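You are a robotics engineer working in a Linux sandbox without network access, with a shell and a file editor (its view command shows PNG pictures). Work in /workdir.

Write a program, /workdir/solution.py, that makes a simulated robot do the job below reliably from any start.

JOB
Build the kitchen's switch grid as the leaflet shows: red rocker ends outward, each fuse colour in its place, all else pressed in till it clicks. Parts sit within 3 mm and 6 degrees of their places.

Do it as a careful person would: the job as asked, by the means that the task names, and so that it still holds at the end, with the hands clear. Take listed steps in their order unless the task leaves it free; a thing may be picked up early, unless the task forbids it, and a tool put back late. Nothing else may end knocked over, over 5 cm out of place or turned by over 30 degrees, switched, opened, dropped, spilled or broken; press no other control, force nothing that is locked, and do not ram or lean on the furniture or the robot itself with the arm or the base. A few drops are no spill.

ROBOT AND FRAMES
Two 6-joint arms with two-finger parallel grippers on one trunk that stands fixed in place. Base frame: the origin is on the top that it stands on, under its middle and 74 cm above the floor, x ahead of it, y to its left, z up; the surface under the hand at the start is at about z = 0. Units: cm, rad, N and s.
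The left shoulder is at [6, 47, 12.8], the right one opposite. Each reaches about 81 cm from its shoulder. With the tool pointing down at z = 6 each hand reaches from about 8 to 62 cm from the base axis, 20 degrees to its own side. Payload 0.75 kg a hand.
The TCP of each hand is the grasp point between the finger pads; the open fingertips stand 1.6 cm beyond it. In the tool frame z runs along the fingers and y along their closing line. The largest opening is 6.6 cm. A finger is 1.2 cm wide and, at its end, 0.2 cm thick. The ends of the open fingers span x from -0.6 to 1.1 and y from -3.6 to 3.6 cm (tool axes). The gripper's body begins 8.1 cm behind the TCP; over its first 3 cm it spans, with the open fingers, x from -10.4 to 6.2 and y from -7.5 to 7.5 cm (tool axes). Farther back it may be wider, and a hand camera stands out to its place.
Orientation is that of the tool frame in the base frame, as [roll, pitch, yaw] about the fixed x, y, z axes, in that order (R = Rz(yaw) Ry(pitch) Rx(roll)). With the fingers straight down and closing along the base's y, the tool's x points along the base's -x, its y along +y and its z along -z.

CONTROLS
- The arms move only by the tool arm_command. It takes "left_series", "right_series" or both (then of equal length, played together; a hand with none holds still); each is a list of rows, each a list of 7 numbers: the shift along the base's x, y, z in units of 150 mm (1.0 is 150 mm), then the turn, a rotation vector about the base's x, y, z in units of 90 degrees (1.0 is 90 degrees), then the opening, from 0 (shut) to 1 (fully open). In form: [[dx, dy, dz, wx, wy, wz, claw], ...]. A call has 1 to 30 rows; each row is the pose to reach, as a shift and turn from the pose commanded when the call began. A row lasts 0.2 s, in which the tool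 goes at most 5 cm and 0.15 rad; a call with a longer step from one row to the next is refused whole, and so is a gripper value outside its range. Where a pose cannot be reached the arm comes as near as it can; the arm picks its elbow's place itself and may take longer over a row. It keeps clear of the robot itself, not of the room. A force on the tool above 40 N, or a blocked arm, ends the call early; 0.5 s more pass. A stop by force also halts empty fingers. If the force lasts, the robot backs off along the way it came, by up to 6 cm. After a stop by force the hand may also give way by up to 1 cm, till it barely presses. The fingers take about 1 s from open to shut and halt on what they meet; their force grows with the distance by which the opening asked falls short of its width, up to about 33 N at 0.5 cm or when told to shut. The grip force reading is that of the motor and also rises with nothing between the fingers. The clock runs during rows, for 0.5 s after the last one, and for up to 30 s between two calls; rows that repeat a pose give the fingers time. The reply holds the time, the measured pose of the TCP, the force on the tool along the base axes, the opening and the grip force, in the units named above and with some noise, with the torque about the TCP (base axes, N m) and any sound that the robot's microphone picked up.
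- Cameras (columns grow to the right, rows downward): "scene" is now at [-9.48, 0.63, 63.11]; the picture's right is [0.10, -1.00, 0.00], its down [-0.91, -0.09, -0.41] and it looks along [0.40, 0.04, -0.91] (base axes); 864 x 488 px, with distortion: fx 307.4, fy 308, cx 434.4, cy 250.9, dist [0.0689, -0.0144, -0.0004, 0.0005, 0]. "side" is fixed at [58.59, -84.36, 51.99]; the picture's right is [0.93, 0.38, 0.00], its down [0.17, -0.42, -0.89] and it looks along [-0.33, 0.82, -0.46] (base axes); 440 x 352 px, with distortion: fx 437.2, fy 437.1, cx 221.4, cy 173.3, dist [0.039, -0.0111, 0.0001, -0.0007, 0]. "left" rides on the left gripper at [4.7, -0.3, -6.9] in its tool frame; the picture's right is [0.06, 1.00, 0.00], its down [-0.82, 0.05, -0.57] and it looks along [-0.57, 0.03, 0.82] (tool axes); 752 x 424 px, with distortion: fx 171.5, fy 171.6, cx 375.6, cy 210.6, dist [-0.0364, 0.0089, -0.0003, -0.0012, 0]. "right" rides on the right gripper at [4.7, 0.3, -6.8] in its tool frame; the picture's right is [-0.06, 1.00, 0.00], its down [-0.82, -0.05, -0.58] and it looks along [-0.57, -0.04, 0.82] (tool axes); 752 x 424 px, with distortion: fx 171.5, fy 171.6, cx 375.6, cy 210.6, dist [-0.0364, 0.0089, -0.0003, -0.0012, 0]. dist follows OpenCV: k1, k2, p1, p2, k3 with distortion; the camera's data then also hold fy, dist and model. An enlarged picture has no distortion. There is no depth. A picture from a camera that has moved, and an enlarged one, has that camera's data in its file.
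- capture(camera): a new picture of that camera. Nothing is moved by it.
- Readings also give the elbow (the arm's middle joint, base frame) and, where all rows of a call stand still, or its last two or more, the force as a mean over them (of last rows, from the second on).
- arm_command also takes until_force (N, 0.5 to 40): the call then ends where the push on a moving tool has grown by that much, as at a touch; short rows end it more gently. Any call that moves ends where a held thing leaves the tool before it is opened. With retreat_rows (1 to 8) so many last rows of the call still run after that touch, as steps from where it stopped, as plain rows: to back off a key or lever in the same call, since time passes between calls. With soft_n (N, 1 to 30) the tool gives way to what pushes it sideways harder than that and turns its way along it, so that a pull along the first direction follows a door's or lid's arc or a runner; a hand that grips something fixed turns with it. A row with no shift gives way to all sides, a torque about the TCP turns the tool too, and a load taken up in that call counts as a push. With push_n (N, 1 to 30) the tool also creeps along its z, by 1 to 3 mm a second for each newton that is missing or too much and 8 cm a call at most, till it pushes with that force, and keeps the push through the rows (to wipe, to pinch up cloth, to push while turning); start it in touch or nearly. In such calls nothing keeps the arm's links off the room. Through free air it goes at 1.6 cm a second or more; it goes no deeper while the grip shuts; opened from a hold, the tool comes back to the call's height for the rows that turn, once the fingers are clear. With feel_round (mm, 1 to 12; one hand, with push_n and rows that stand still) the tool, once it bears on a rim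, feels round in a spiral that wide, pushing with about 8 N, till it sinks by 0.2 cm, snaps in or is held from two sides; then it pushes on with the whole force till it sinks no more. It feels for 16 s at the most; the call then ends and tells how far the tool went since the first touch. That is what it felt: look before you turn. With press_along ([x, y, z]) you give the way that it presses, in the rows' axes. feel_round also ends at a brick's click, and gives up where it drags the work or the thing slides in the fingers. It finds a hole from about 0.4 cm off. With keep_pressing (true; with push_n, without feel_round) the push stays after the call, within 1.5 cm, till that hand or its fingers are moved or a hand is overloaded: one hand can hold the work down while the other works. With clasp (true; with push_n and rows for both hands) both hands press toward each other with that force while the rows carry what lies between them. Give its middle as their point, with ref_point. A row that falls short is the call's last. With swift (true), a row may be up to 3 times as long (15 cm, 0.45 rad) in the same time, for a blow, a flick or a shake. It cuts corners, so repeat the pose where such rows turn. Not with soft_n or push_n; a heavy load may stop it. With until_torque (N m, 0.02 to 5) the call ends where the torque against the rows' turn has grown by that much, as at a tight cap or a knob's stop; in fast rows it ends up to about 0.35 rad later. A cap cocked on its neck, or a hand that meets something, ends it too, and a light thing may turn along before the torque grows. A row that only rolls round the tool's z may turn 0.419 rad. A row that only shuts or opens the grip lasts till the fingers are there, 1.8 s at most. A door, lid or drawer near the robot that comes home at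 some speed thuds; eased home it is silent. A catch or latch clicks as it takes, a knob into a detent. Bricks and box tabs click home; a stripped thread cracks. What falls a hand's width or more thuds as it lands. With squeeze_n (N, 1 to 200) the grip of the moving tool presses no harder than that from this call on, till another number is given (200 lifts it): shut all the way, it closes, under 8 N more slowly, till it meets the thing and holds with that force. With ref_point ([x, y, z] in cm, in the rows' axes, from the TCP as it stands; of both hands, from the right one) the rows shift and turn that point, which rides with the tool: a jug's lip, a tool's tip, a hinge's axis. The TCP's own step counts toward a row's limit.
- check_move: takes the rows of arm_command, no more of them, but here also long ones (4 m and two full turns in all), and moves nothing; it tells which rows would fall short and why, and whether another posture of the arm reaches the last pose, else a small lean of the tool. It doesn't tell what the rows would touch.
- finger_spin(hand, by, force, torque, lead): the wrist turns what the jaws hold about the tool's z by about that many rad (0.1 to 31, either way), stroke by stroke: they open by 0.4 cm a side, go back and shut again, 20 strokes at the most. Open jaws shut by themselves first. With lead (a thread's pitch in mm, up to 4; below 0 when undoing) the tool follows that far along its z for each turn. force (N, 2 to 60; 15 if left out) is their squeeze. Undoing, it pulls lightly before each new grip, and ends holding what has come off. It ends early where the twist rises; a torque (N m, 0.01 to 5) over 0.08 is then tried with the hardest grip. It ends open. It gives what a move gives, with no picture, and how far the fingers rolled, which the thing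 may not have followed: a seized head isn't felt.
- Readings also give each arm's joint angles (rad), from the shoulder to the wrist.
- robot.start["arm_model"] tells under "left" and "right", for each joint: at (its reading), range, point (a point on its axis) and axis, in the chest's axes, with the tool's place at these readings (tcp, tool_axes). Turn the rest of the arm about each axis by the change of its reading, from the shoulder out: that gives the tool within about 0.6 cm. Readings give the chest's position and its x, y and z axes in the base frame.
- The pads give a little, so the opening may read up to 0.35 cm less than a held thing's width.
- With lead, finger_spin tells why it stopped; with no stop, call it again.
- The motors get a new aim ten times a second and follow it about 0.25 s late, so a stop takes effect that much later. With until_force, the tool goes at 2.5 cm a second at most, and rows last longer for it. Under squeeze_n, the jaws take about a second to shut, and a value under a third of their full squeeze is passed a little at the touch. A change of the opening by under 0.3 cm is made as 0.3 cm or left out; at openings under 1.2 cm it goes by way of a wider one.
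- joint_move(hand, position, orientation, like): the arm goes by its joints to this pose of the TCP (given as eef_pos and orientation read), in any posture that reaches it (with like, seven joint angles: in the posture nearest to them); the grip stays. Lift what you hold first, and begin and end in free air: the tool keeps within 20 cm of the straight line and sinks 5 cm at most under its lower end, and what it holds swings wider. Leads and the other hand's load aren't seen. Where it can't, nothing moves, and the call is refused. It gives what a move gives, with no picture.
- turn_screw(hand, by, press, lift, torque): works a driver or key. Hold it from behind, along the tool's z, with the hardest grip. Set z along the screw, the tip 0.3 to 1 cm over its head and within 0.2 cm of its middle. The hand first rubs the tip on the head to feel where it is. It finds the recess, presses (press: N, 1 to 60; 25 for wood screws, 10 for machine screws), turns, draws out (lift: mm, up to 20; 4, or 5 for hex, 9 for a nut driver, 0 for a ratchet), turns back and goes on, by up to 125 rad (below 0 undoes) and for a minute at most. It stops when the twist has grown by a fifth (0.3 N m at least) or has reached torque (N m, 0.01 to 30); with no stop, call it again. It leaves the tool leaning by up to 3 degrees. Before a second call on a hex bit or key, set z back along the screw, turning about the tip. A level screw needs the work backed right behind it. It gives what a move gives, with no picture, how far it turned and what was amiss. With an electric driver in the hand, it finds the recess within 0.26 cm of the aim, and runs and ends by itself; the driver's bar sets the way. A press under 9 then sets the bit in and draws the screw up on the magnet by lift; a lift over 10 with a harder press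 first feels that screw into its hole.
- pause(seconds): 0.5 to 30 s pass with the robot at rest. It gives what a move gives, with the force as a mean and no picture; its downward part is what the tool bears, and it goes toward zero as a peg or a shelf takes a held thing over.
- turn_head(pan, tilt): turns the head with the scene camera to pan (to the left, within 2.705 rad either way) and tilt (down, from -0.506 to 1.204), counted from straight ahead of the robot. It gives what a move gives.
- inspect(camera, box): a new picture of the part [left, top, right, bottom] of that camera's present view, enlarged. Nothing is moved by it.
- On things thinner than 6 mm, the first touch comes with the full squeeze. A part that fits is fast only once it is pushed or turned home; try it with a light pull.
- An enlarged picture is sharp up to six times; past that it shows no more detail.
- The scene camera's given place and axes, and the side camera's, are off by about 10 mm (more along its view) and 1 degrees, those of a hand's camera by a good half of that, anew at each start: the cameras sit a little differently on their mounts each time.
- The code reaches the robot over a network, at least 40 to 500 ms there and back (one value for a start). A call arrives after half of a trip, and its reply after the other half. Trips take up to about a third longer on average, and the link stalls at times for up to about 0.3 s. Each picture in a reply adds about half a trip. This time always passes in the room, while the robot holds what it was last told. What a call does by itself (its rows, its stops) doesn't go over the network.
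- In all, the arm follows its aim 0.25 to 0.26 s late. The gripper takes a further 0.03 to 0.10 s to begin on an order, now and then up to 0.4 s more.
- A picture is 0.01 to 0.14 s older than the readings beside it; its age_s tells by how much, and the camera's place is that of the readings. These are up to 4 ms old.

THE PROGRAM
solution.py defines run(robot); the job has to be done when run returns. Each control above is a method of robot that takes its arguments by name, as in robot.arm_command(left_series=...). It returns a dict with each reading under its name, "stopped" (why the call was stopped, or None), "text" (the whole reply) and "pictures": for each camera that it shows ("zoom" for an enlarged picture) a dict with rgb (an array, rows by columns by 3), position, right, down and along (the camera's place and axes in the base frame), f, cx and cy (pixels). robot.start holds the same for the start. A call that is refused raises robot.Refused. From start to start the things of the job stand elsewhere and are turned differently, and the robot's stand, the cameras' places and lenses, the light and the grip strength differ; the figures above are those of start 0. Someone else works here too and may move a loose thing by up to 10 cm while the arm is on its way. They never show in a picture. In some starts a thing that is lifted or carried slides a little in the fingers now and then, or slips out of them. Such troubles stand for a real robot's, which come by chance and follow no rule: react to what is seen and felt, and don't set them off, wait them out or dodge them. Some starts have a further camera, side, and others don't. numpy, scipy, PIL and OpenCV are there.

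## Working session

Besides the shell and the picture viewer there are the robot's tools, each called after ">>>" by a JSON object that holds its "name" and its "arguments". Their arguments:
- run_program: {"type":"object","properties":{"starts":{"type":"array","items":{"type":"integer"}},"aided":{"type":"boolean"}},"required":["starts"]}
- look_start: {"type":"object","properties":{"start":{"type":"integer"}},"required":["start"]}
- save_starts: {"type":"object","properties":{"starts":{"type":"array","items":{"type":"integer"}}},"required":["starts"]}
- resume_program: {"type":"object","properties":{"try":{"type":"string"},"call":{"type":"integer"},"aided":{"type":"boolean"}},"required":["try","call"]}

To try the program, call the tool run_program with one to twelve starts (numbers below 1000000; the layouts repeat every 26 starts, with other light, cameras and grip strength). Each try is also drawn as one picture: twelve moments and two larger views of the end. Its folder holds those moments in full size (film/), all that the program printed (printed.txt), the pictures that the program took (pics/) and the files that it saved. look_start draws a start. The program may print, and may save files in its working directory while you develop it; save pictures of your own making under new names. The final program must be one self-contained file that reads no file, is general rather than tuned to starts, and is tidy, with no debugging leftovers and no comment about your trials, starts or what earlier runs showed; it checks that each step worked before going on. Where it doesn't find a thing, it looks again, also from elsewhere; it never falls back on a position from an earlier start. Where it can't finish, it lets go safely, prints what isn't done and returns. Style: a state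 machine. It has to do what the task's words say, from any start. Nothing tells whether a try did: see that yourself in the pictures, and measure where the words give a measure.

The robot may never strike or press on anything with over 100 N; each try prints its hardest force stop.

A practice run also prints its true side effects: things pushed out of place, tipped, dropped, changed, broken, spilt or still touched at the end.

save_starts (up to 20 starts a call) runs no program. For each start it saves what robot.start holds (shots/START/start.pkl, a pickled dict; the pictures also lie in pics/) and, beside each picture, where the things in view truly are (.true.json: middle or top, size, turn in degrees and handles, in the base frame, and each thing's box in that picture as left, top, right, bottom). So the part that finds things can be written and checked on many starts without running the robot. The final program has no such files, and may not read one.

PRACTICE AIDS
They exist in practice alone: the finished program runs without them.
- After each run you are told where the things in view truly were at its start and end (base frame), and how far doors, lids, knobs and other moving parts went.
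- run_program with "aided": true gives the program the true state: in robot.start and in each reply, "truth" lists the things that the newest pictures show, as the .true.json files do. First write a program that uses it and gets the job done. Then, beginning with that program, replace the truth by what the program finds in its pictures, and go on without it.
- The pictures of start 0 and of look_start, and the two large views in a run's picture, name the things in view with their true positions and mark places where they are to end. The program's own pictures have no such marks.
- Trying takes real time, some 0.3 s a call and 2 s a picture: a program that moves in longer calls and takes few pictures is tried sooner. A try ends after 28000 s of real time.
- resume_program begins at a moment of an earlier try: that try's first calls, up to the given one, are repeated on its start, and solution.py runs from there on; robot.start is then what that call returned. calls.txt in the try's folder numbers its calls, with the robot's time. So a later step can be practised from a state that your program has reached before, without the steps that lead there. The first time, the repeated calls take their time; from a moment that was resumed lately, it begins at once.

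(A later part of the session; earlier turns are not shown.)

>>> {"name": "run_program", "arguments": {"starts": [104,105,110,111,114,118,122,123,124,125,135,141], "aided": true}}

```text
start 104: the program ran to its end; ended at 855 s after 496 calls; force stops 0; side effects: none; picture: runs/023_start104/film.png
truly, at the start (base frame, cm): switch housing middle [25.8, -1.3, 3.4], turned 114.0 degrees; fuse carrier middle [42.9, -37.5, 3.0], turned 156.0 degrees; fuse carrier middle [47.6, -16.1, 3.0], turned 25.0 degrees; fuse carrier middle [24.6, -14.0, 0.9], turned -180.0 degrees; fuse carrier middle [16.3, -28.3, 0.6], turned -70.0 degrees; cable grommet middle [27.5, 26.1, 2.0], turned -87.0 degrees; cable grommet middle [18.9, 20.4, 1.3], turned -88.0 degrees; grid frame middle [39.3, 26.7, 2.5], turned -86.0 degrees; switch module middle [28.1, 36.1, 2.4], turned -21.0 degrees; fuse holder middle [27.5, -14.6, 1.8], turned 90.0 degrees; switch module middle [45.3, 13.8, 1.9], turned -98.0 degrees; fuse holder middle [29.4, -24.8, 3.0], turned -90.0 degrees; switch module middle [21.3, 36.9, 2.4], turned -25.0 degrees; fuse holder middle [27.4, -29.5, 2.4], turned -96.0 degrees; switch module middle [25.8, 20.2, 2.4], turned 5.0 degrees; fuse holder middle [29.7, -40.5, 1.8], turned -90.0 degrees
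truly, at the end (base frame, cm): switch housing middle [25.7, -1.5, 3.4], turned 114.0 degrees; fuse carrier middle [30.2, -4.1, 6.8], turned -67.0 degrees; fuse carrier middle [29.1, -1.5, 6.8], turned 113.0 degrees; fuse carrier middle [28.0, 1.0, 6.8], turned -67.0 degrees; fuse carrier middle [26.9, 3.6, 6.8], turned -66.0 degrees; cable grommet middle [24.4, 1.7, 2.2], turned -107.0 degrees; cable grommet middle [27.1, -4.6, 2.2], turned -93.0 degrees; grid frame middle [25.7, -1.5, 6.0], turned 114.0 degrees; switch module middle [23.5, -4.0, 6.0], turned 114.0 degrees; fuse holder middle [30.2, -4.1, 5.8], turned -67.0 degrees; switch module middle [21.2, 1.2, 6.0], turned 114.0 degrees; fuse holder middle [28.0, 1.1, 5.8], turned -67.0 degrees; switch module middle [24.6, -6.6, 6.0], turned 113.0 degrees; fuse holder middle [26.9, 3.6, 5.8], turned -66.0 degrees; switch module middle [22.3, -1.4, 6.0], turned 114.0 degrees; fuse holder middle [29.1, -1.5, 5.8], turned -67.0 degrees
 tool went since the first touch: [-0.02, -0.15, -0.2]
    felt [-0.7 -0.7 -2.1 -0.1  0.2  0. ] [ 0.6 -1.4  7.2]
[488 840s cpu105] check_seat
    orient right  blur 3 tries 0 sup 0.62 n 252 [ 0.5  0.1 -0.3  1.4  2.5  1.9]
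    orient right housing blur 2 tries 0 sup 0.51 n 79 [ 0.6  0.8  0.3 -0.2 -1.9  2.8]
    housing [-0.8 -0.9 -0.3 -0.   0.1 -0.2]
    seat sup 0.65 q1.27 [ 0.  -0.1  1.3  0.4 -0.1 -0. ]
[489 840s cpu105] press
    push 7 [-3.  -1.5  2.1 -0.2  0.5  0.2] [-1.3 -2.2 16.9] 0.0
    push 14 [-2.9 -1.4  2.1 -0.3  0.4  0.1] [ -5.  -10.7  21.7] 0.0
   TEXT heard: snap
    push 21 [-3.4 -1.8  1.3 -0.4  0.4 -0. ] [-4.6 -9.8 32. ] 0.0
[495 852s cpu105] choose
the switch grid is built

start 105: the program ran to its end; ended at 616 s after 457 calls; force stops 1, the hardest at 40 N; side effects: none; picture: runs/023_start105/film.png
truly, at the start (base frame, cm): switch housing middle [27.8, 8.1, 3.4], turned -1.0 degrees; fuse carrier middle [31.5, -33.0, 0.6], turned 123.0 degrees; fuse carrier middle [41.9, -6.6, 3.0], turned 115.0 degrees; fuse carrier middle [16.1, -25.8, 0.6], turned -94.0 degrees; fuse carrier middle [21.1, -5.0, 1.8], turned -179.0 degrees; cable grommet middle [38.9, 44.7, 2.0], turned -72.0 degrees; cable grommet middle [42.7, 19.0, 0.8], turned 140.0 degrees; grid frame middle [40.1, 34.5, 2.5], turned -90.0 degrees; switch module middle [24.1, 45.7, 2.4], turned -16.0 degrees; fuse holder middle [29.4, -9.4, 3.0], turned -90.0 degrees; switch module middle [35.2, 20.7, 1.2], turned -85.0 degrees; fuse holder middle [29.4, -14.8, 3.0], turned -90.0 degrees; switch module middle [26.4, 33.7, 2.4], turned 16.0 degrees; fuse holder middle [29.4, -20.2, 3.0], turned -90.0 degrees; switch module middle [19.3, 23.3, 2.0], turned 180.0 degrees; fuse holder middle [29.4, -25.6, 3.0], turned -90.0 degrees
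truly, at the end (base frame, cm): switch housing middle [27.7, 8.1, 3.4], turned -1.0 degrees; fuse carrier middle [29.0, 5.0, 6.8], turned -1.0 degrees; fuse carrier middle [26.2, 5.0, 6.8], turned -1.0 degrees; fuse carrier middle [23.4, 5.0, 6.8], turned -1.0 degrees; fuse carrier middle [31.8, 4.9, 6.8], turned 179.0 degrees; cable grommet middle [24.3, 8.1, 2.2], turned -105.0 degrees; cable grommet middle [31.1, 8.0, 2.2], turned 54.0 degrees; grid frame middle [27.7, 8.1, 6.0], turned -1.0 degrees; switch module middle [26.3, 11.2, 6.0], turned -1.0 degrees; fuse holder middle [26.3, 5.0, 5.8], turned 179.0 degrees; switch module middle [23.5, 11.2, 6.0], turned -1.0 degrees; fuse holder middle [31.9, 4.9, 5.8], turned 179.0 degrees; switch module middle [31.9, 11.1, 6.0], turned 0.0 degrees; fuse holder middle [29.1, 5.0, 5.8], turned 179.0 degrees; switch module middle [29.1, 11.2, 6.0], turned 0.0 degrees; fuse holder middle [23.5, 5.0, 5.8], turned 179.0 degrees
0.2] [1.5 1.5 8.4]
    peck [ 0.6  0.4  0.5  0.5 -0.2 -0.2] [ 2.5  4.4 11.3]
[446 600s cpu86] check_seat
    orient right  blur 4 tries 0 sup 0.83 n 103 [-0.2 -0.3  0.3  1.4  1.  -0.9]
    orient right housing blur 3 tries 0 sup 0.42 n 82 [ 0.6 -0.3 -0.2  0.3  0.4  3.4]
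    housing [-0.4  0.3  0.1  0.   0.  -0.2]
    seat sup 0.55 q1.18 [ 0.7 -0.3  1.6  0.1 -0.  -0.2]
[447 600s cpu87] press
    push 7 [ 0.1 -1.7  2.1  0.1  0.2 -0.2] [-1.2 -3.5  8.3] 0.0
    push 14 [ 0.2 -1.7  1.9  0.   0.1 -0.3] [-2.  -7.5 15.9] 0.0
   TEXT heard: snap | stops so far: 1, the hardest at 40 N
    push 21 [-0.1 -1.9  0.9 -0.1  0.2 -0.2] [ -2.4 -10.2  22.2] 0.0
[455 612s cpu87] choose
the switch grid is built

start 110: the program ran to its end; ended at 510 s after 427 calls; force stops 1, the hardest at 42 N; side effects: none; picture: runs/023_start110/film.png
truly, at the start (base frame, cm): switch housing middle [35.5, -1.8, 3.4], turned 108.0 degrees; fuse carrier middle [23.2, -40.0, 1.8], turned -46.0 degrees; fuse carrier middle [35.0, -16.3, 3.0], turned -73.0 degrees; fuse carrier middle [41.4, -38.5, 3.0], turned -143.0 degrees; fuse carrier middle [41.4, -16.6, 3.0], turned 33.0 degrees; cable grommet middle [32.3, 35.0, 2.0], turned -94.0 degrees; cable grommet middle [40.8, 35.4, 2.0], turned 178.0 degrees; grid frame middle [40.5, 24.5, 2.5], turned -90.0 degrees; switch module middle [29.7, 28.3, 2.4], turned -41.0 degrees; fuse holder middle [29.4, -19.4, 3.0], turned -90.0 degrees; switch module middle [20.5, 37.0, 1.9], turned 86.0 degrees; fuse holder middle [29.4, -24.8, 3.0], turned -90.0 degrees; switch module middle [22.7, 14.9, 2.4], turned 123.0 degrees; fuse holder middle [29.4, -30.2, 3.0], turned -90.0 degrees; switch module middle [35.7, 11.6, 1.8], turned -90.0 degrees; fuse holder middle [19.1, -24.1, 1.8], turned -148.0 degrees
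truly, at the end (base frame, cm): switch housing middle [35.5, -1.9, 3.4], turned 107.0 degrees; fuse carrier middle [38.0, 0.4, 6.8], turned 107.0 degrees; fuse carrier middle [38.8, -2.3, 6.8], turned 107.0 degrees; fuse carrier middle [39.6, -5.0, 6.8], turned -73.0 degrees; fuse carrier middle [37.1, 3.1, 6.8], turned 107.0 degrees; cable grommet middle [34.4, 1.4, 2.2], turned -122.0 degrees; cable grommet middle [36.5, -5.1, 2.2], turned 135.0 degrees; grid frame middle [35.5, -1.9, 6.0], turned 107.0 degrees; switch module middle [33.7, -6.8, 6.0], turned 107.0 degrees; fuse holder middle [39.7, -4.9, 5.8], turned -73.0 degrees; switch module middle [32.9, -4.1, 6.0], turned 107.0 degrees; fuse holder middle [38.8, -2.3, 5.8], turned -73.0 degrees; switch module middle [31.3, 1.2, 6.0], turned 107.0 degrees; fuse holder middle [38.0, 0.4, 5.8], turned -72.0 degrees; switch module middle [32.1, -1.4, 6.0], turned 107.0 degrees; fuse holder middle [37.2, 3.1, 5.8], turned -73.0 degrees
0.4  0.4 -0.3 -0.6  1.3]
    orient right housing blur 2 tries 0 sup 0.50 n 74 [-0.1 -0.3 -0.7  0.2  1.6 -1.1]
    housing [ 0.2  0.3  0.5  0.  -0.   0.1]
    seat sup 0.54 q1.20 [ 0.7  0.2  1.1 -0.8  0.3  0.5]
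[416 494s cpu85] press
    push 7 [-0.3 -1.8  0.8 -0.2  0.2 -0.1] [-0.5 -0.6 13.1] 0.0
    push 14 [-0.3 -1.7  0.7 -0.2  0.2 -0.1] [-4.  -7.3 18.3] 0.0
    push 21 [-0.3 -1.6  0.5 -0.2  0.3 -0. ] [-0.5 -4.3 25.8] 0.0
   TEXT heard: snap | stops so far: 1, the hardest at 42 N | stopped in row 2 (right hand): the force on the tool passed its limit at 42 N (the readings are from after the stop); the commanded pose is now the measured one
[426 508s cpu85] choose
the switch grid is built

start 111: the program ran to its end; ended at 712 s after 461 calls; force stops 0; side effects: none; picture: runs/023_start111/film.png
truly, at the start (base frame, cm): switch housing middle [32.9, -1.8, 3.4], turned -91.0 degrees; fuse carrier middle [29.1, -26.4, 3.0], turned -7.0 degrees; fuse carrier middle [27.0, -17.4, 3.0], turned 14.0 degrees; fuse carrier middle [21.1, -34.9, 3.0], turned -38.0 degrees; fuse carrier middle [14.9, -28.5, 0.9], turned -111.0 degrees; cable grommet middle [39.2, 9.0, 0.8], turned 81.0 degrees; cable grommet middle [19.9, 19.0, 1.0], turned 7.0 degrees; grid frame middle [40.5, 24.5, 2.5], turned -90.0 degrees; switch module middle [27.4, 29.8, 2.4], turned -37.0 degrees; fuse holder middle [29.4, -22.1, 2.4], turned 105.0 degrees; switch module middle [34.0, 10.7, 1.2], turned 102.0 degrees; fuse holder middle [36.3, -38.8, 2.4], turned 118.0 degrees; switch module middle [36.3, 37.7, 1.9], turned 65.0 degrees; fuse holder middle [29.0, -32.5, 2.4], turned 138.0 degrees; switch module middle [25.4, 19.7, 2.4], turned 88.0 degrees; fuse holder middle [36.0, -14.5, 2.0], turned 79.0 degrees
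truly, at the end (base frame, cm): switch housing middle [32.8, -1.9, 3.4], turned -92.0 degrees; fuse carrier middle [29.8, 2.3, 6.8], turned 88.0 degrees; fuse carrier middle [29.8, -0.4, 6.8], turned 88.0 degrees; fuse carrier middle [29.7, -3.3, 6.8], turned 88.0 degrees; fuse carrier middle [29.6, -6.1, 6.8], turned 88.0 degrees; cable grommet middle [32.7, -5.3, 2.2], turned -21.0 degrees; cable grommet middle [32.9, 1.5, 2.2], turned 126.0 degrees; grid frame middle [32.8, -1.9, 6.0], turned -92.0 degrees; switch module middle [35.9, -0.6, 6.0], turned -92.0 degrees; fuse holder middle [29.6, -6.1, 5.8], turned -92.0 degrees; switch module middle [35.8, -6.2, 6.0], turned -92.0 degrees; fuse holder middle [29.8, -0.5, 5.8], turned -92.0 degrees; switch module middle [36.1, 2.2, 6.0], turned -92.0 degrees; fuse holder middle [29.7, -3.3, 5.8], turned -92.0 degrees; switch module middle [35.9, -3.4, 6.0], turned -92.0 degrees; fuse holder middle [29.9, 2.3, 5.8], turned -92.0 degrees
r [-0.7 -1.  -0.  -0.1  0.2 -0.1]
[450 693s cpu94] lay_plate
    peck [-0.8 -0.2  0.2  0.1 -0.1 -0.1] [ 0.9  0.  13.3]
[453 699s cpu94] check_seat
    orient right  blur 3 tries 0 sup 0.57 n 156 [-0.7  0.1 -0.5 -1.1 -0.8 -1.1]
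    orient right housing blur 2 tries 0 sup 0.42 n 78 [ 0.6  0.5  0.   0.2 -0.3 -0.1]
    housing [-0.6 -0.5 -0.  -0.   0.   0. ]
    seat sup 0.53 q1.11 [ 0.3  0.2  0.9  0.5 -0.1  0.1]
[454 699s cpu94] press
    push 7 [-0.5 -1.2  1.3 -0.1  0.3  0.1] [-0.3 -1.4 17.1] 0.0
    push 14 [-0.4 -1.3  1.3 -0.2  0.2  0.1] [-5.  -7.  22.8] 0.0
   TEXT heard: snap
    push 21 [-0.8 -1.6  0.9 -0.5  0.3  0.1] [-4.1 -5.5 31.6] 0.0
[460 709s cpu94] choose
the switch grid is built

start 114: the program ran to its end; ended at 575 s after 421 calls; force stops 0; side effects: none; picture: runs/023_start114/film.png
truly, at the start (base frame, cm): switch housing middle [25.0, 7.5, 3.4], turned -82.0 degrees; fuse carrier middle [16.9, -11.6, 0.6], turned -96.0 degrees; fuse carrier middle [30.1, -30.6, 0.9], turned 67.0 degrees; fuse carrier middle [33.1, -27.9, 3.0], turned -114.0 degrees; fuse carrier middle [38.2, -7.7, 3.0], turned -172.0 degrees; cable grommet middle [31.7, 46.9, 1.2], turned -177.0 degrees; cable grommet middle [34.9, 23.3, 2.0], turned 176.0 degrees; grid frame middle [40.5, 34.5, 2.5], turned -90.0 degrees; switch module middle [26.1, 42.9, 2.4], turned -149.0 degrees; fuse holder middle [29.0, -9.1, 3.0], turned -94.0 degrees; switch module middle [36.2, 45.3, 2.4], turned 20.0 degrees; fuse holder middle [28.7, -14.5, 3.0], turned -94.0 degrees; switch module middle [24.0, 24.8, 2.4], turned -11.0 degrees; fuse holder middle [28.3, -19.9, 3.0], turned -94.0 degrees; switch module middle [21.6, 32.4, 2.4], turned 143.0 degrees; fuse holder middle [37.7, -28.9, 2.4], turned 1.0 degrees
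truly, at the end (base frame, cm): switch housing middle [25.0, 7.6, 3.4], turned -82.0 degrees; fuse carrier middle [21.4, 11.4, 6.8], turned 98.0 degrees; fuse carrier middle [21.8, 8.6, 6.8], turned 98.0 degrees; fuse carrier middle [22.1, 5.8, 6.8], turned -83.0 degrees; fuse carrier middle [22.5, 3.0, 6.8], turned -82.0 degrees; cable grommet middle [24.5, 11.0, 2.2], turned -147.0 degrees; cable grommet middle [25.5, 4.2, 2.2], turned 155.0 degrees; grid frame middle [25.0, 7.6, 6.0], turned -82.0 degrees; switch module middle [28.3, 6.6, 6.0], turned -82.0 degrees; fuse holder middle [22.5, 3.0, 5.8], turned -82.0 degrees; switch module middle [27.5, 12.2, 6.0], turned -82.0 degrees; fuse holder middle [21.7, 8.6, 5.8], turned -82.0 degrees; switch module middle [27.9, 9.4, 6.0], turned -82.0 degrees; fuse holder middle [22.1, 5.8, 5.8], turned -82.0 degrees; switch module middle [28.6, 3.9, 6.0], turned -82.0 degrees; fuse holder middle [21.4, 11.3, 5.8], turned -82.0 degrees

    hold sup 0.65 (0.65) n 338 [-0. -0.  0.  0. -0.  0.]
    over [ 0.8  0.7  0.9  0.3 -0.2  0.1]
[411 559s cpu84] lay_plate
    peck [ 0.6 -0.6 -0.4  0.1 -0.2  0.1] [ 0.1 -2.2  8.3]
[414 564s cpu84] check_seat
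    orient right  blur 3 tries 0 sup 0.51 n 251 [ 0.2  0.1 -0.   0.   2.2 -2.4]
    orient right housing blur 2 tries 0 sup 0.45 n 82 [-0.2 -0.6 -0.4  0.8  0.  -0.6]
    housing [ 0.2  0.5  0.3 -0.  -0.   0. ]
    seat sup 0.60 q1.21 [-0.3 -0.5  1.3  0.2 -0.2  0.3]
[415 564s cpu84] press
    push 7 [-0.9 -2.1  1.4 -0.4  0.4 -0.2] [ 0.7  0.6 16.2] 0.0
   TEXT heard: snap
    push 14 [-1.4 -2.5  0.4 -0.6  0.5  0.1] [-0.4 -1.3 21.9] 0.0
[420 572s cpu85] choose
the switch grid is built

start 118: the program ran to its end; ended at 601 s after 377 calls; force stops 0; side effects: none; picture: runs/023_start118/film.png
truly, at the start (base frame, cm): switch housing middle [38.3, 6.4, 3.4], turned -89.0 degrees; fuse carrier middle [39.2, -28.7, 3.0], turned 101.0 degrees; fuse carrier middle [23.8, -9.4, 3.0], turned -90.0 degrees; fuse carrier middle [24.9, -35.1, 0.9], turned 25.0 degrees; fuse carrier middle [21.4, -14.7, 3.0], turned -157.0 degrees; cable grommet middle [21.5, 44.8, 2.0], turned -169.0 degrees; cable grommet middle [21.3, 28.2, 2.0], turned 49.0 degrees; grid frame middle [40.5, 34.5, 2.5], turned -90.0 degrees; switch module middle [34.6, 47.2, 2.0], turned 93.0 degrees; fuse holder middle [44.5, -6.7, 2.4], turned -101.0 degrees; switch module middle [36.8, 24.3, 2.4], turned -100.0 degrees; fuse holder middle [29.4, -14.8, 3.0], turned -90.0 degrees; switch module middle [23.2, 36.8, 2.4], turned -139.0 degrees; fuse holder middle [29.4, -20.2, 3.0], turned -90.0 degrees; switch module middle [29.2, 26.4, 3.2], turned -90.0 degrees; fuse holder middle [29.4, -25.6, 3.0], turned -90.0 degrees
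truly, at the end (base frame, cm): switch housing middle [38.2, 6.4, 3.4], turned -89.0 degrees; fuse carrier middle [35.1, 4.9, 6.8], turned 91.0 degrees; fuse carrier middle [35.1, 7.8, 6.8], turned -89.0 degrees; fuse carrier middle [35.0, 10.6, 6.8], turned -89.0 degrees; fuse carrier middle [35.2, 2.1, 6.8], turned -89.0 degrees; cable grommet middle [38.3, 3.0, 2.2], turned -124.0 degrees; cable grommet middle [38.2, 9.8, 2.2], turned 13.0 degrees; grid frame middle [38.2, 6.4, 6.0], turned -89.0 degrees; switch module middle [41.4, 2.3, 6.0], turned -89.0 degrees; fuse holder middle [35.1, 10.6, 5.8], turned -89.0 degrees; switch module middle [41.3, 5.1, 6.0], turned -89.0 degrees; fuse holder middle [35.2, 2.2, 5.8], turned -89.0 degrees; switch module middle [41.2, 10.7, 6.0], turned -89.0 degrees; fuse holder middle [35.2, 5.0, 5.8], turned -89.0 degrees; switch module middle [41.3, 7.9, 6.0], turned -89.0 degrees; fuse holder middle [35.1, 7.8, 5.8], turned -89.0 degrees
6.5 6.8]
    peck [ 1.1 -0.6 -1.9  0.2 -0.2 -0. ] [4.2 5.9 7.2]
    peck [ 0.3 -0.1 -0.6  0.6 -0.4  0.2] [2.7 5.3 9.4]
[367 582s cpu93] check_seat
    orient right  blur 4 tries 0 sup 0.44 n 298 [ 0.  -0.2 -0.4  1.   3.2 -0.8]
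    orient right housing blur 2 tries 0 sup 0.54 n 56 [ 0.3 -0.1 -0.1  0.2  0.2 -1.5]
    housing [-0.3  0.   0.1  0.  -0.   0.1]
    seat sup 0.66 q1.30 [ 0.3 -0.5  1.5  0.   0.1  0. ]
[368 582s cpu93] press
    push 7 [-1.2 -3.   2.2 -0.6  0.2  0.4] [ 1.5 -0.5  8.6] 0.0
    push 14 [-1.1 -2.9  2.  -0.5  0.3  0.3] [-4.  -7.9 14.3] 0.0
   TEXT heard: snap
    push 21 [-1.1 -3.6  0.7 -0.7  0.3  0.4] [-1.4 -2.4 22.1] 0.0
[376 598s cpu93] choose
the switch grid is built

start 122: the program ran to its end; ended at 668 s after 537 calls; force stops 0; side effects: none; picture: runs/023_start122/film.png
truly, at the start (base frame, cm): switch housing middle [33.5, -0.4, 3.4], turned -98.0 degrees; fuse carrier middle [35.4, -37.6, 3.0], turned -77.0 degrees; fuse carrier middle [40.8, -37.0, 3.0], turned -76.0 degrees; fuse carrier middle [27.5, -19.0, 3.0], turned 76.0 degrees; fuse carrier middle [19.9, -29.3, 1.3], turned 0.0 degrees; cable grommet middle [39.5, 34.4, 2.0], turned -88.0 degrees; cable grommet middle [21.7, 13.6, 2.0], turned -67.0 degrees; grid frame middle [40.5, 24.5, 2.5], turned -90.0 degrees; switch module middle [24.5, 37.5, 1.8], turned 90.0 degrees; fuse holder middle [44.8, -14.6, 1.9], turned 98.0 degrees; switch module middle [34.5, 37.7, 1.9], turned 101.0 degrees; fuse holder middle [37.6, -15.1, 2.1], turned 97.0 degrees; switch module middle [27.6, 17.6, 2.4], turned -136.0 degrees; fuse holder middle [19.4, -33.5, 1.9], turned -165.0 degrees; switch module middle [21.0, 28.8, 2.4], turned 58.0 degrees; fuse holder middle [25.9, -40.4, 1.8], turned -94.0 degrees
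truly, at the end (base frame, cm): switch housing middle [33.5, -0.4, 3.4], turned -98.0 degrees; fuse carrier middle [30.9, 4.2, 6.8], turned -98.0 degrees; fuse carrier middle [30.5, 1.4, 6.8], turned 82.0 degrees; fuse carrier middle [30.2, -1.4, 6.8], turned 83.0 degrees; fuse carrier middle [29.8, -4.1, 6.8], turned 82.0 degrees; cable grommet middle [33.0, -3.8, 2.2], turned -137.0 degrees; cable grommet middle [33.9, 3.0, 2.2], turned -75.0 degrees; grid frame middle [33.5, -0.4, 6.0], turned -98.0 degrees; switch module middle [36.3, -2.2, 6.0], turned -98.0 degrees; fuse holder middle [29.8, -4.1, 5.8], turned -98.0 degrees; switch module middle [36.0, -5.0, 6.0], turned -97.0 degrees; fuse holder middle [30.2, -1.4, 5.8], turned 82.0 degrees; switch module middle [37.1, 3.4, 6.0], turned -98.0 degrees; fuse holder middle [30.6, 1.4, 5.8], turned -98.0 degrees; switch module middle [36.7, 0.6, 6.0], turned -98.0 degrees; fuse holder middle [30.9, 4.2, 5.8], turned -98.0 degrees

    over [-0.   2.4  4.8  0.4  0.3  0.4]
[524 653s cpu121] lay_plate
    peck [ 0.8 -0.4 -1.1  0.1  0.   0.4] [4.2 4.1 8.6]
[527 657s cpu121] check_seat
    orient right  blur 3 tries 0 sup 0.80 n 105 [ 0.1 -0.3 -0.   0.9 -1.5  2.1]
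    orient right housing blur 3 tries 0 sup 0.46 n 91 [ 0.6  0.  -0.1  0.1  1.3  2.2]
    housing [-0.3  0.  -0.  -0.  -0.  -0.1]
    seat sup 0.58 q1.17 [0.8 0.4 1.3 0.2 0.8 0.2]
[528 657s cpu121] press
    push 7 [ 1.4 -0.8  2.   0.4 -0.2 -0.1] [3.4 4.2 8.3] 0.0
    push 14 [ 1.7 -0.7  1.8  0.2 -0.4 -0.1] [-2.6 -5.8 17.5] 0.0
   TEXT heard: snap
    push 21 [ 1.5 -1.1  0.6 -0.  -0.3 -0.1] [-2.6 -5.7 24.6] 0.0
[536 666s cpu121] choose
the switch grid is built

start 123: the program ran to its end; ended at 1199 s after 1067 calls; force stops 0; side effects: sg fuse2 on the floor; picture: runs/023_start123/film.png
truly, at the start (base frame, cm): switch housing middle [31.2, 3.1, 3.4], turned -88.0 degrees; fuse carrier middle [27.1, -21.0, 3.0], turned 5.0 degrees; fuse carrier middle [21.5, -21.2, 3.0], turned -169.0 degrees; fuse carrier middle [22.9, -38.0, 0.6], turned 97.0 degrees; fuse carrier middle [24.2, -8.7, 0.6], turned -64.0 degrees; cable grommet middle [32.6, 39.9, 2.0], turned -42.0 degrees; cable grommet middle [23.9, 18.4, 2.0], turned 113.0 degrees; grid frame middle [40.7, 28.5, 2.5], turned -90.0 degrees; switch module middle [45.5, 15.5, 1.7], turned -86.0 degrees; fuse holder middle [29.4, -14.4, 3.0], turned -90.0 degrees; switch module middle [35.9, 17.6, 2.4], turned 169.0 degrees; fuse holder middle [41.2, -37.7, 1.8], turned -95.0 degrees; switch module middle [23.0, 38.5, 2.4], turned -7.0 degrees; fuse holder middle [36.7, -7.4, 1.8], turned 95.0 degrees; switch module middle [29.7, 33.9, 2.4], turned -152.0 degrees; fuse holder middle [29.4, -30.6, 3.0], turned -90.0 degrees
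truly, at the end (base frame, cm): switch housing middle [31.2, 3.1, 3.4], turned -88.0 degrees; fuse carrier middle [28.1, 1.5, 6.8], turned 92.0 degrees; fuse carrier middle [28.0, 4.3, 6.8], turned -87.0 degrees; fuse carrier middle [62.6, -77.4, -73.4], turned -108.0 degrees; fuse carrier middle [28.2, -1.3, 6.8], turned -88.0 degrees; cable grommet middle [31.3, -0.3, 2.2], turned -115.0 degrees; cable grommet middle [31.0, 6.5, 2.2], turned 100.0 degrees; grid frame middle [31.2, 3.1, 6.0], turned -88.0 degrees; switch module middle [34.1, 7.4, 6.0], turned -88.0 degrees; fuse holder middle [28.1, 1.5, 5.8], turned 92.0 degrees; switch module middle [34.3, 1.8, 6.0], turned -88.0 degrees; fuse holder middle [28.3, -1.3, 5.8], turned -88.0 degrees; switch module middle [34.5, -1.0, 6.0], turned -88.0 degrees; fuse holder middle [28.0, 4.3, 5.8], turned -87.0 degrees; switch module middle [34.3, 4.6, 6.0], turned -88.0 degrees; fuse holder middle [27.9, 7.1, 5.8], turned 93.0 degrees
0.3  0.   0.3 -0.9 -0.3 -0.8]
    orient right  blur 4 tries 0 sup 0.59 n 247 [-0.4  0.4  0.1 -3.  -1.3 -0.3]
    orient left  blur 4 tries 0 sup 0.42 n 96 [ 0.  -0.3 -0.3 -1.1  0.5  1.6]
    orient left  blur 4 tries 0 sup 0.63 n 152 [ 0.3  0.  -0.2 -0.7  2.1 -2.5]
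    orient right  blur 5 tries 0 sup 0.55 n 259 [-0.6 -0.4  0.5  2.  -4.6  0.6]
    orient right  blur 4 tries 0 sup 0.54 n 112 [ 0.2 -0.1 -0.3 -0.1 -0.2  1.3]
    orient right  blur 4 tries 0 sup 0.49 n 208 [ 0.  -0.2 -0.1 -2.  -0.  -2.4]
    orient left  blur 5 tries 0 sup 0.51 n 152 [ 0.4  0.6  0.   0.2 -0.4  1.2]
search: no brown fuse is to be found
TROUBLE Trouble
[1066 1196s cpu156] recover
not in place: brown fuse, plate

start 124: the program ran to its end; ended at 659 s after 498 calls; force stops 0; side effects: none; picture: runs/023_start124/film.png
truly, at the start (base frame, cm): switch housing middle [21.6, 3.3, 3.4], turned -73.0 degrees; fuse carrier middle [19.1, -11.1, 3.0], turned 74.0 degrees; fuse carrier middle [12.2, -20.0, 0.9], turned 129.0 degrees; fuse carrier middle [13.1, -24.5, 0.6], turned -65.0 degrees; fuse carrier middle [37.0, -6.2, 0.6], turned 95.0 degrees; cable grommet middle [30.4, 19.2, 2.0], turned -75.0 degrees; cable grommet middle [17.7, 16.7, 1.3], turned 0.0 degrees; grid frame middle [35.5, 29.5, 2.5], turned -90.0 degrees; switch module middle [20.5, 38.5, 2.4], turned -143.0 degrees; fuse holder middle [24.6, -18.5, 2.4], turned 32.0 degrees; switch module middle [37.8, 16.1, 1.9], turned -78.0 degrees; fuse holder middle [23.5, -33.3, 2.4], turned -152.0 degrees; switch module middle [16.6, 29.1, 2.4], turned 47.0 degrees; fuse holder middle [24.4, -25.2, 3.0], turned -90.0 degrees; switch module middle [36.9, 40.6, 2.4], turned 123.0 degrees; fuse holder middle [36.3, -35.6, 1.8], turned -85.0 degrees
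truly, at the end (base frame, cm): switch housing middle [21.5, 3.3, 3.4], turned -73.0 degrees; fuse carrier middle [18.9, 1.0, 6.8], turned 109.0 degrees; fuse carrier middle [18.1, 3.7, 6.8], turned 107.0 degrees; fuse carrier middle [17.3, 6.4, 6.8], turned -72.0 degrees; fuse carrier middle [19.8, -1.7, 6.8], turned 107.0 degrees; cable grommet middle [22.5, 0.0, 2.2], turned -106.0 degrees; cable grommet middle [20.5, 6.5, 2.2], turned 14.0 degrees; grid frame middle [21.5, 3.3, 6.0], turned -73.0 degrees; switch module middle [24.9, 2.9, 6.0], turned -72.0 degrees; fuse holder middle [17.3, 6.4, 5.8], turned -73.0 degrees; switch module middle [23.2, 8.2, 6.0], turned -72.0 degrees; fuse holder middle [19.0, 1.0, 5.8], turned -73.0 degrees; switch module middle [25.7, 0.2, 6.0], turned -72.0 degrees; fuse holder middle [19.8, -1.6, 5.8], turned -73.0 degrees; switch module middle [24.0, 5.6, 6.0], turned -73.0 degrees; fuse holder middle [18.1, 3.7, 5.8], turned -73.0 degrees
peck [ 0.8 -0.2  0.9  0.2 -0.1 -0. ] [-0.9 -1.8 10.5]
[487 644s cpu92] check_seat
    orient right  blur 3 tries 0 sup 0.60 n 291 [-0.3 -0.1 -0.3  1.2  1.2 -0.5]
    orient right housing blur 2 tries 0 sup 0.43 n 77 [ 0.2 -0.5 -0.  -0.  -0.5 -0.6]
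    housing [-0.3  0.5  0.   0.   0.   0. ]
    seat sup 0.55 q1.18 [-0.6  0.2  1.7  0.  -0.3  0.1]
[488 644s cpu92] press
    push 7 [-1.5 -2.9  1.6 -0.3  0.1  0.1] [ 0.5  1.9 13.1] 0.0
    push 14 [-1.3 -2.8  1.4 -0.1  0.   0.1] [-3.8 -7.9 17.3] 0.0
    push 21 [-1.2 -2.6  1.3 -0.3  0.   0.1] [-1.7 -3.7 26.1] 0.0
   TEXT heard: snap
    push 28 [-1.4 -2.9  0.3 -0.4  0.   0.1] [-1.7 -2.9 37. ] 0.0
[497 656s cpu92] choose
the switch grid is built

start 125: the program ran to its end; ended at 897 s after 627 calls; force stops 0; side effects: none; picture: runs/023_start125/film.png
truly, at the start (base frame, cm): switch housing middle [35.6, -2.1, 3.4], turned 3.0 degrees; fuse carrier middle [36.9, -14.7, 0.9], turned -70.0 degrees; fuse carrier middle [15.7, -26.4, 0.6], turned 4.0 degrees; fuse carrier middle [15.1, -18.7, 0.6], turned -154.0 degrees; fuse carrier middle [25.9, -43.3, 0.6], turned 46.0 degrees; cable grommet middle [23.1, 14.8, 2.0], turned -163.0 degrees; cable grommet middle [46.3, 8.9, 0.8], turned 77.0 degrees; grid frame middle [40.5, 24.5, 2.5], turned -90.0 degrees; switch module middle [22.8, 29.6, 2.4], turned -150.0 degrees; fuse holder middle [28.7, -17.1, 2.4], turned -123.0 degrees; switch module middle [23.4, 38.1, 1.2], turned -90.0 degrees; fuse holder middle [46.3, -14.2, 1.7], turned 90.0 degrees; switch module middle [35.8, 37.9, 1.6], turned 90.0 degrees; fuse holder middle [41.2, -16.5, 2.4], turned -2.0 degrees; switch module middle [31.8, 11.4, 1.9], turned -80.0 degrees; fuse holder middle [36.6, -40.7, 1.9], turned -79.0 degrees
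truly, at the end (base frame, cm): switch housing middle [34.1, -3.8, 3.4], turned 10.0 degrees; fuse carrier middle [30.5, -7.6, 6.8], turned -169.0 degrees; fuse carrier middle [33.2, -7.1, 6.8], turned -170.0 degrees; fuse carrier middle [36.0, -6.5, 6.8], turned 10.0 degrees; fuse carrier middle [38.8, -6.0, 6.8], turned 10.0 degrees; cable grommet middle [30.7, -4.4, 2.2], turned -106.0 degrees; cable grommet middle [37.4, -3.2, 2.2], turned 134.0 degrees; grid frame middle [34.1, -3.8, 6.0], turned 10.0 degrees; switch module middle [29.4, -1.5, 6.0], turned 9.0 degrees; fuse holder middle [30.5, -7.6, 5.8], turned -170.0 degrees; switch module middle [37.6, 0.0, 6.0], turned 10.0 degrees; fuse holder middle [38.8, -6.1, 5.8], turned 10.0 degrees; switch module middle [32.2, -1.0, 6.0], turned 10.0 degrees; fuse holder middle [33.3, -7.1, 5.8], turned -170.0 degrees; switch module middle [34.9, -0.5, 6.0], turned 11.0 degrees; fuse holder middle [36.0, -6.6, 5.8], turned -170.0 degrees
1.38 -1.69  0.   -0.    0.    0.13] 0.33 162
  follow plate [-1.48 -1.65  0.11 -0.01  0.    0.11] 0.65 419
[615 874s cpu119] choose
[615 874s cpu119] look_closer
    orient right  blur 3 tries 0 sup 0.42 n 115 [ 0.1 -0.1 -0.4  1.7  1.3 -0. ]
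    orient right  blur 4 tries 0 sup 0.46 n 121 [ 0.4  0.3  0.4  0.1  2.1 -1.6]
    turned 0.48
    examine 2 plate sup [0.54 0.3  0.28] [ 0.8 -0.1 -1.4  0.3 -0.2 -0.1]
[619 885s cpu120] press
    push 7 [ 0.1 -0.9  2.1  0.1  0.   0. ] [ 1.2  0.6 16.7] 0.0
    push 14 [ 0.1 -0.9  2.   0.1  0.1  0. ] [-3.5 -7.1 20.4] 0.0
   TEXT heard: snap
    push 21 [ 0.1 -1.2  0.8 -0.2  0.1  0. ] [-3.2 -5.5 30.1] 0.0
[626 895s cpu120] choose
the switch grid is built

start 135: the program ran to its end; ended at 487 s after 380 calls; force stops 0; side effects: none; picture: runs/023_start135/film.png
truly, at the start (base frame, cm): switch housing middle [28.8, 4.1, 3.4], turned -92.0 degrees; fuse carrier middle [23.1, -25.5, 3.0], turned -169.0 degrees; fuse carrier middle [14.9, -18.3, 1.8], turned 27.0 degrees; fuse carrier middle [29.5, -33.4, 3.0], turned 2.0 degrees; fuse carrier middle [11.2, -21.9, 0.6], turned -6.0 degrees; cable grommet middle [17.5, 19.1, 2.0], turned 44.0 degrees; cable grommet middle [16.8, 24.2, 2.0], turned 52.0 degrees; grid frame middle [34.6, 28.8, 2.5], turned -89.0 degrees; switch module middle [20.3, 30.4, 2.4], turned 94.0 degrees; fuse holder middle [24.4, -14.4, 3.0], turned -90.0 degrees; switch module middle [33.7, 41.6, 2.0], turned 82.0 degrees; fuse holder middle [14.1, -29.0, 1.7], turned -177.0 degrees; switch module middle [34.8, 18.1, 2.4], turned 63.0 degrees; fuse holder middle [33.6, -9.2, 1.8], turned 106.0 degrees; switch module middle [23.5, 20.4, 3.2], turned -89.0 degrees; fuse holder middle [22.8, -31.2, 2.4], turned 156.0 degrees
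truly, at the end (base frame, cm): switch housing middle [28.7, 4.2, 3.4], turned -92.0 degrees; fuse carrier middle [25.8, 8.4, 6.8], turned -92.0 degrees; fuse carrier middle [25.7, 5.7, 6.8], turned 88.0 degrees; fuse carrier middle [25.6, 2.9, 6.8], turned 88.0 degrees; fuse carrier middle [25.4, 0.1, 6.8], turned -92.0 degrees; cable grommet middle [28.8, 7.6, 2.2], turned 41.0 degrees; cable grommet middle [28.6, 0.8, 2.2], turned 51.0 degrees; grid frame middle [28.7, 4.2, 6.0], turned -92.0 degrees; switch module middle [31.8, 5.5, 6.0], turned -92.0 degrees; fuse holder middle [25.6, 2.9, 5.8], turned -92.0 degrees; switch module middle [32.0, 8.3, 6.0], turned -92.0 degrees; fuse holder middle [25.7, 5.7, 5.8], turned -91.0 degrees; switch module middle [31.7, -0.1, 6.0], turned -92.0 degrees; fuse holder middle [25.8, 8.5, 5.8], turned -92.0 degrees; switch module middle [31.8, 2.7, 6.0], turned -92.0 degrees; fuse holder middle [25.5, 0.1, 5.8], turned -92.0 degrees
4.  4.2]
    peck [ 1.1  0.3  0.4  0.5 -0.2 -0. ] [3.4 7.1 5.7]
    peck [ 0.5  0.1  0.2  0.3 -0.1  0.1] [2.1 0.1 8.1]
[372 475s cpu72] check_seat
    orient right  blur 4 tries 0 sup 0.55 n 140 [ 1.3 -1.1  2.7  2.8  6.8 -4.7]
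    orient right housing blur 2 tries 5 sup 0.40 n 87 [-0.7  0.4 -1.1 -0.7 -1.5 -0.4]
    housing [ 0.5 -0.2  0.7  0.   0.   0. ]
    seat sup 0.46 q1.05 [-0.  -0.9  2.5  1.  -0.3  0.5]
[373 475s cpu73] press
    push 7 [ 0.4 -1.8  0.9 -0.2 -0.   0.2] [ 1.2  2.9 11.1] 0.0
    push 14 [ 0.3 -1.8  0.5 -0.2 -0.   0.2] [-0.2 -2.  17.3] 0.0
   TEXT heard: snap
    push 21 [-0.  -2.1 -0.6 -0.3  0.1  0.2] [ 1.2  2.3 27.1] 0.0
[379 484s cpu73] choose
the switch grid is built

start 141: the program ran to its end; ended at 564 s after 459 calls; force stops 0; side effects: none; picture: runs/023_start141/film.png
truly, at the start (base frame, cm): switch housing middle [23.9, -0.9, 3.4], turned -174.0 degrees; fuse carrier middle [23.8, -30.2, 3.0], turned -90.0 degrees; fuse carrier middle [46.3, -10.5, 0.6], turned -31.0 degrees; fuse carrier middle [21.1, -36.8, 3.0], turned -157.0 degrees; fuse carrier middle [27.1, -44.9, 0.6], turned 50.0 degrees; cable grommet middle [21.4, 33.0, 2.0], turned -127.0 degrees; cable grommet middle [39.2, 37.1, 1.3], turned 173.0 degrees; grid frame middle [40.5, 24.5, 2.5], turned -90.0 degrees; switch module middle [28.4, 35.6, 2.4], turned -145.0 degrees; fuse holder middle [30.0, -16.4, 2.4], turned 161.0 degrees; switch module middle [29.2, 27.2, 3.2], turned -90.0 degrees; fuse holder middle [29.4, -24.8, 3.0], turned -90.0 degrees; switch module middle [39.7, 11.4, 1.7], turned -90.0 degrees; fuse holder middle [19.0, -29.6, 1.2], turned 2.0 degrees; switch module middle [22.6, 16.6, 2.4], turned -21.0 degrees; fuse holder middle [42.2, -14.6, 2.0], turned 98.0 degrees
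truly, at the end (base frame, cm): switch housing middle [23.8, -0.9, 3.4], turned -175.0 degrees; fuse carrier middle [22.1, 2.0, 6.8], turned -175.0 degrees; fuse carrier middle [24.9, 2.3, 6.8], turned -174.0 degrees; fuse carrier middle [27.7, 2.5, 6.8], turned -175.0 degrees; fuse carrier middle [19.4, 1.7, 6.8], turned -175.0 degrees; cable grommet middle [20.5, -1.3, 2.2], turned -135.0 degrees; cable grommet middle [27.2, -0.6, 2.2], turned -39.0 degrees; grid frame middle [23.8, -0.9, 6.0], turned -174.0 degrees; switch module middle [22.7, -4.1, 6.0], turned -174.0 degrees; fuse holder middle [27.7, 2.5, 5.8], turned 6.0 degrees; switch module middle [20.0, -4.5, 6.0], turned -174.0 degrees; fuse holder middle [24.9, 2.3, 5.8], turned -175.0 degrees; switch module middle [28.4, -3.6, 6.0], turned -174.0 degrees; fuse holder middle [22.1, 2.0, 5.8], turned 5.0 degrees; switch module middle [25.5, -3.9, 6.0], turned -174.0 degrees; fuse holder middle [19.4, 1.7, 5.8], turned -175.0 degrees
1]
    peck [-0.9  0.4 -0.1  0.1 -0.   0.2] [-0.4  0.6 10.8]
    peck [-0.7 -0.4 -0.1  0.2  0.   0.2] [ 0.  -0.5  8.1]
[450 553s cpu89] check_seat
    orient right  blur 4 tries 0 sup 0.80 n 303 [ 2.1 -0.2 -1.  -1.2 -3.6 -3.6]
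    orient right housing blur 3 tries 0 sup 0.45 n 79 [-1.6  0.5 -0.5 -1.3  0.6  1.4]
    housing [ 1.5 -0.5  0.2  0.  -0.  -0.1]
    seat sup 0.51 q1.17 [ 0.3 -0.4  0.9  0.4 -0.1 -0.1]
[451 553s cpu89] press
    push 7 [-0.7 -1.5  1.4 -0.6  0.2 -0. ] [-1.3 -1.7 18.3] 0.0
    push 14 [-0.6 -1.5  1.4 -0.4  0.2 -0. ] [-0.4  0.4 18. ] 0.0
   TEXT heard: snap
    push 21 [-0.5 -1.8  0.4 -0.3  0.2 -0. ] [ 0.   0.8 33.7] 0.0
[458 561s cpu89] choose
the switch grid is built
```

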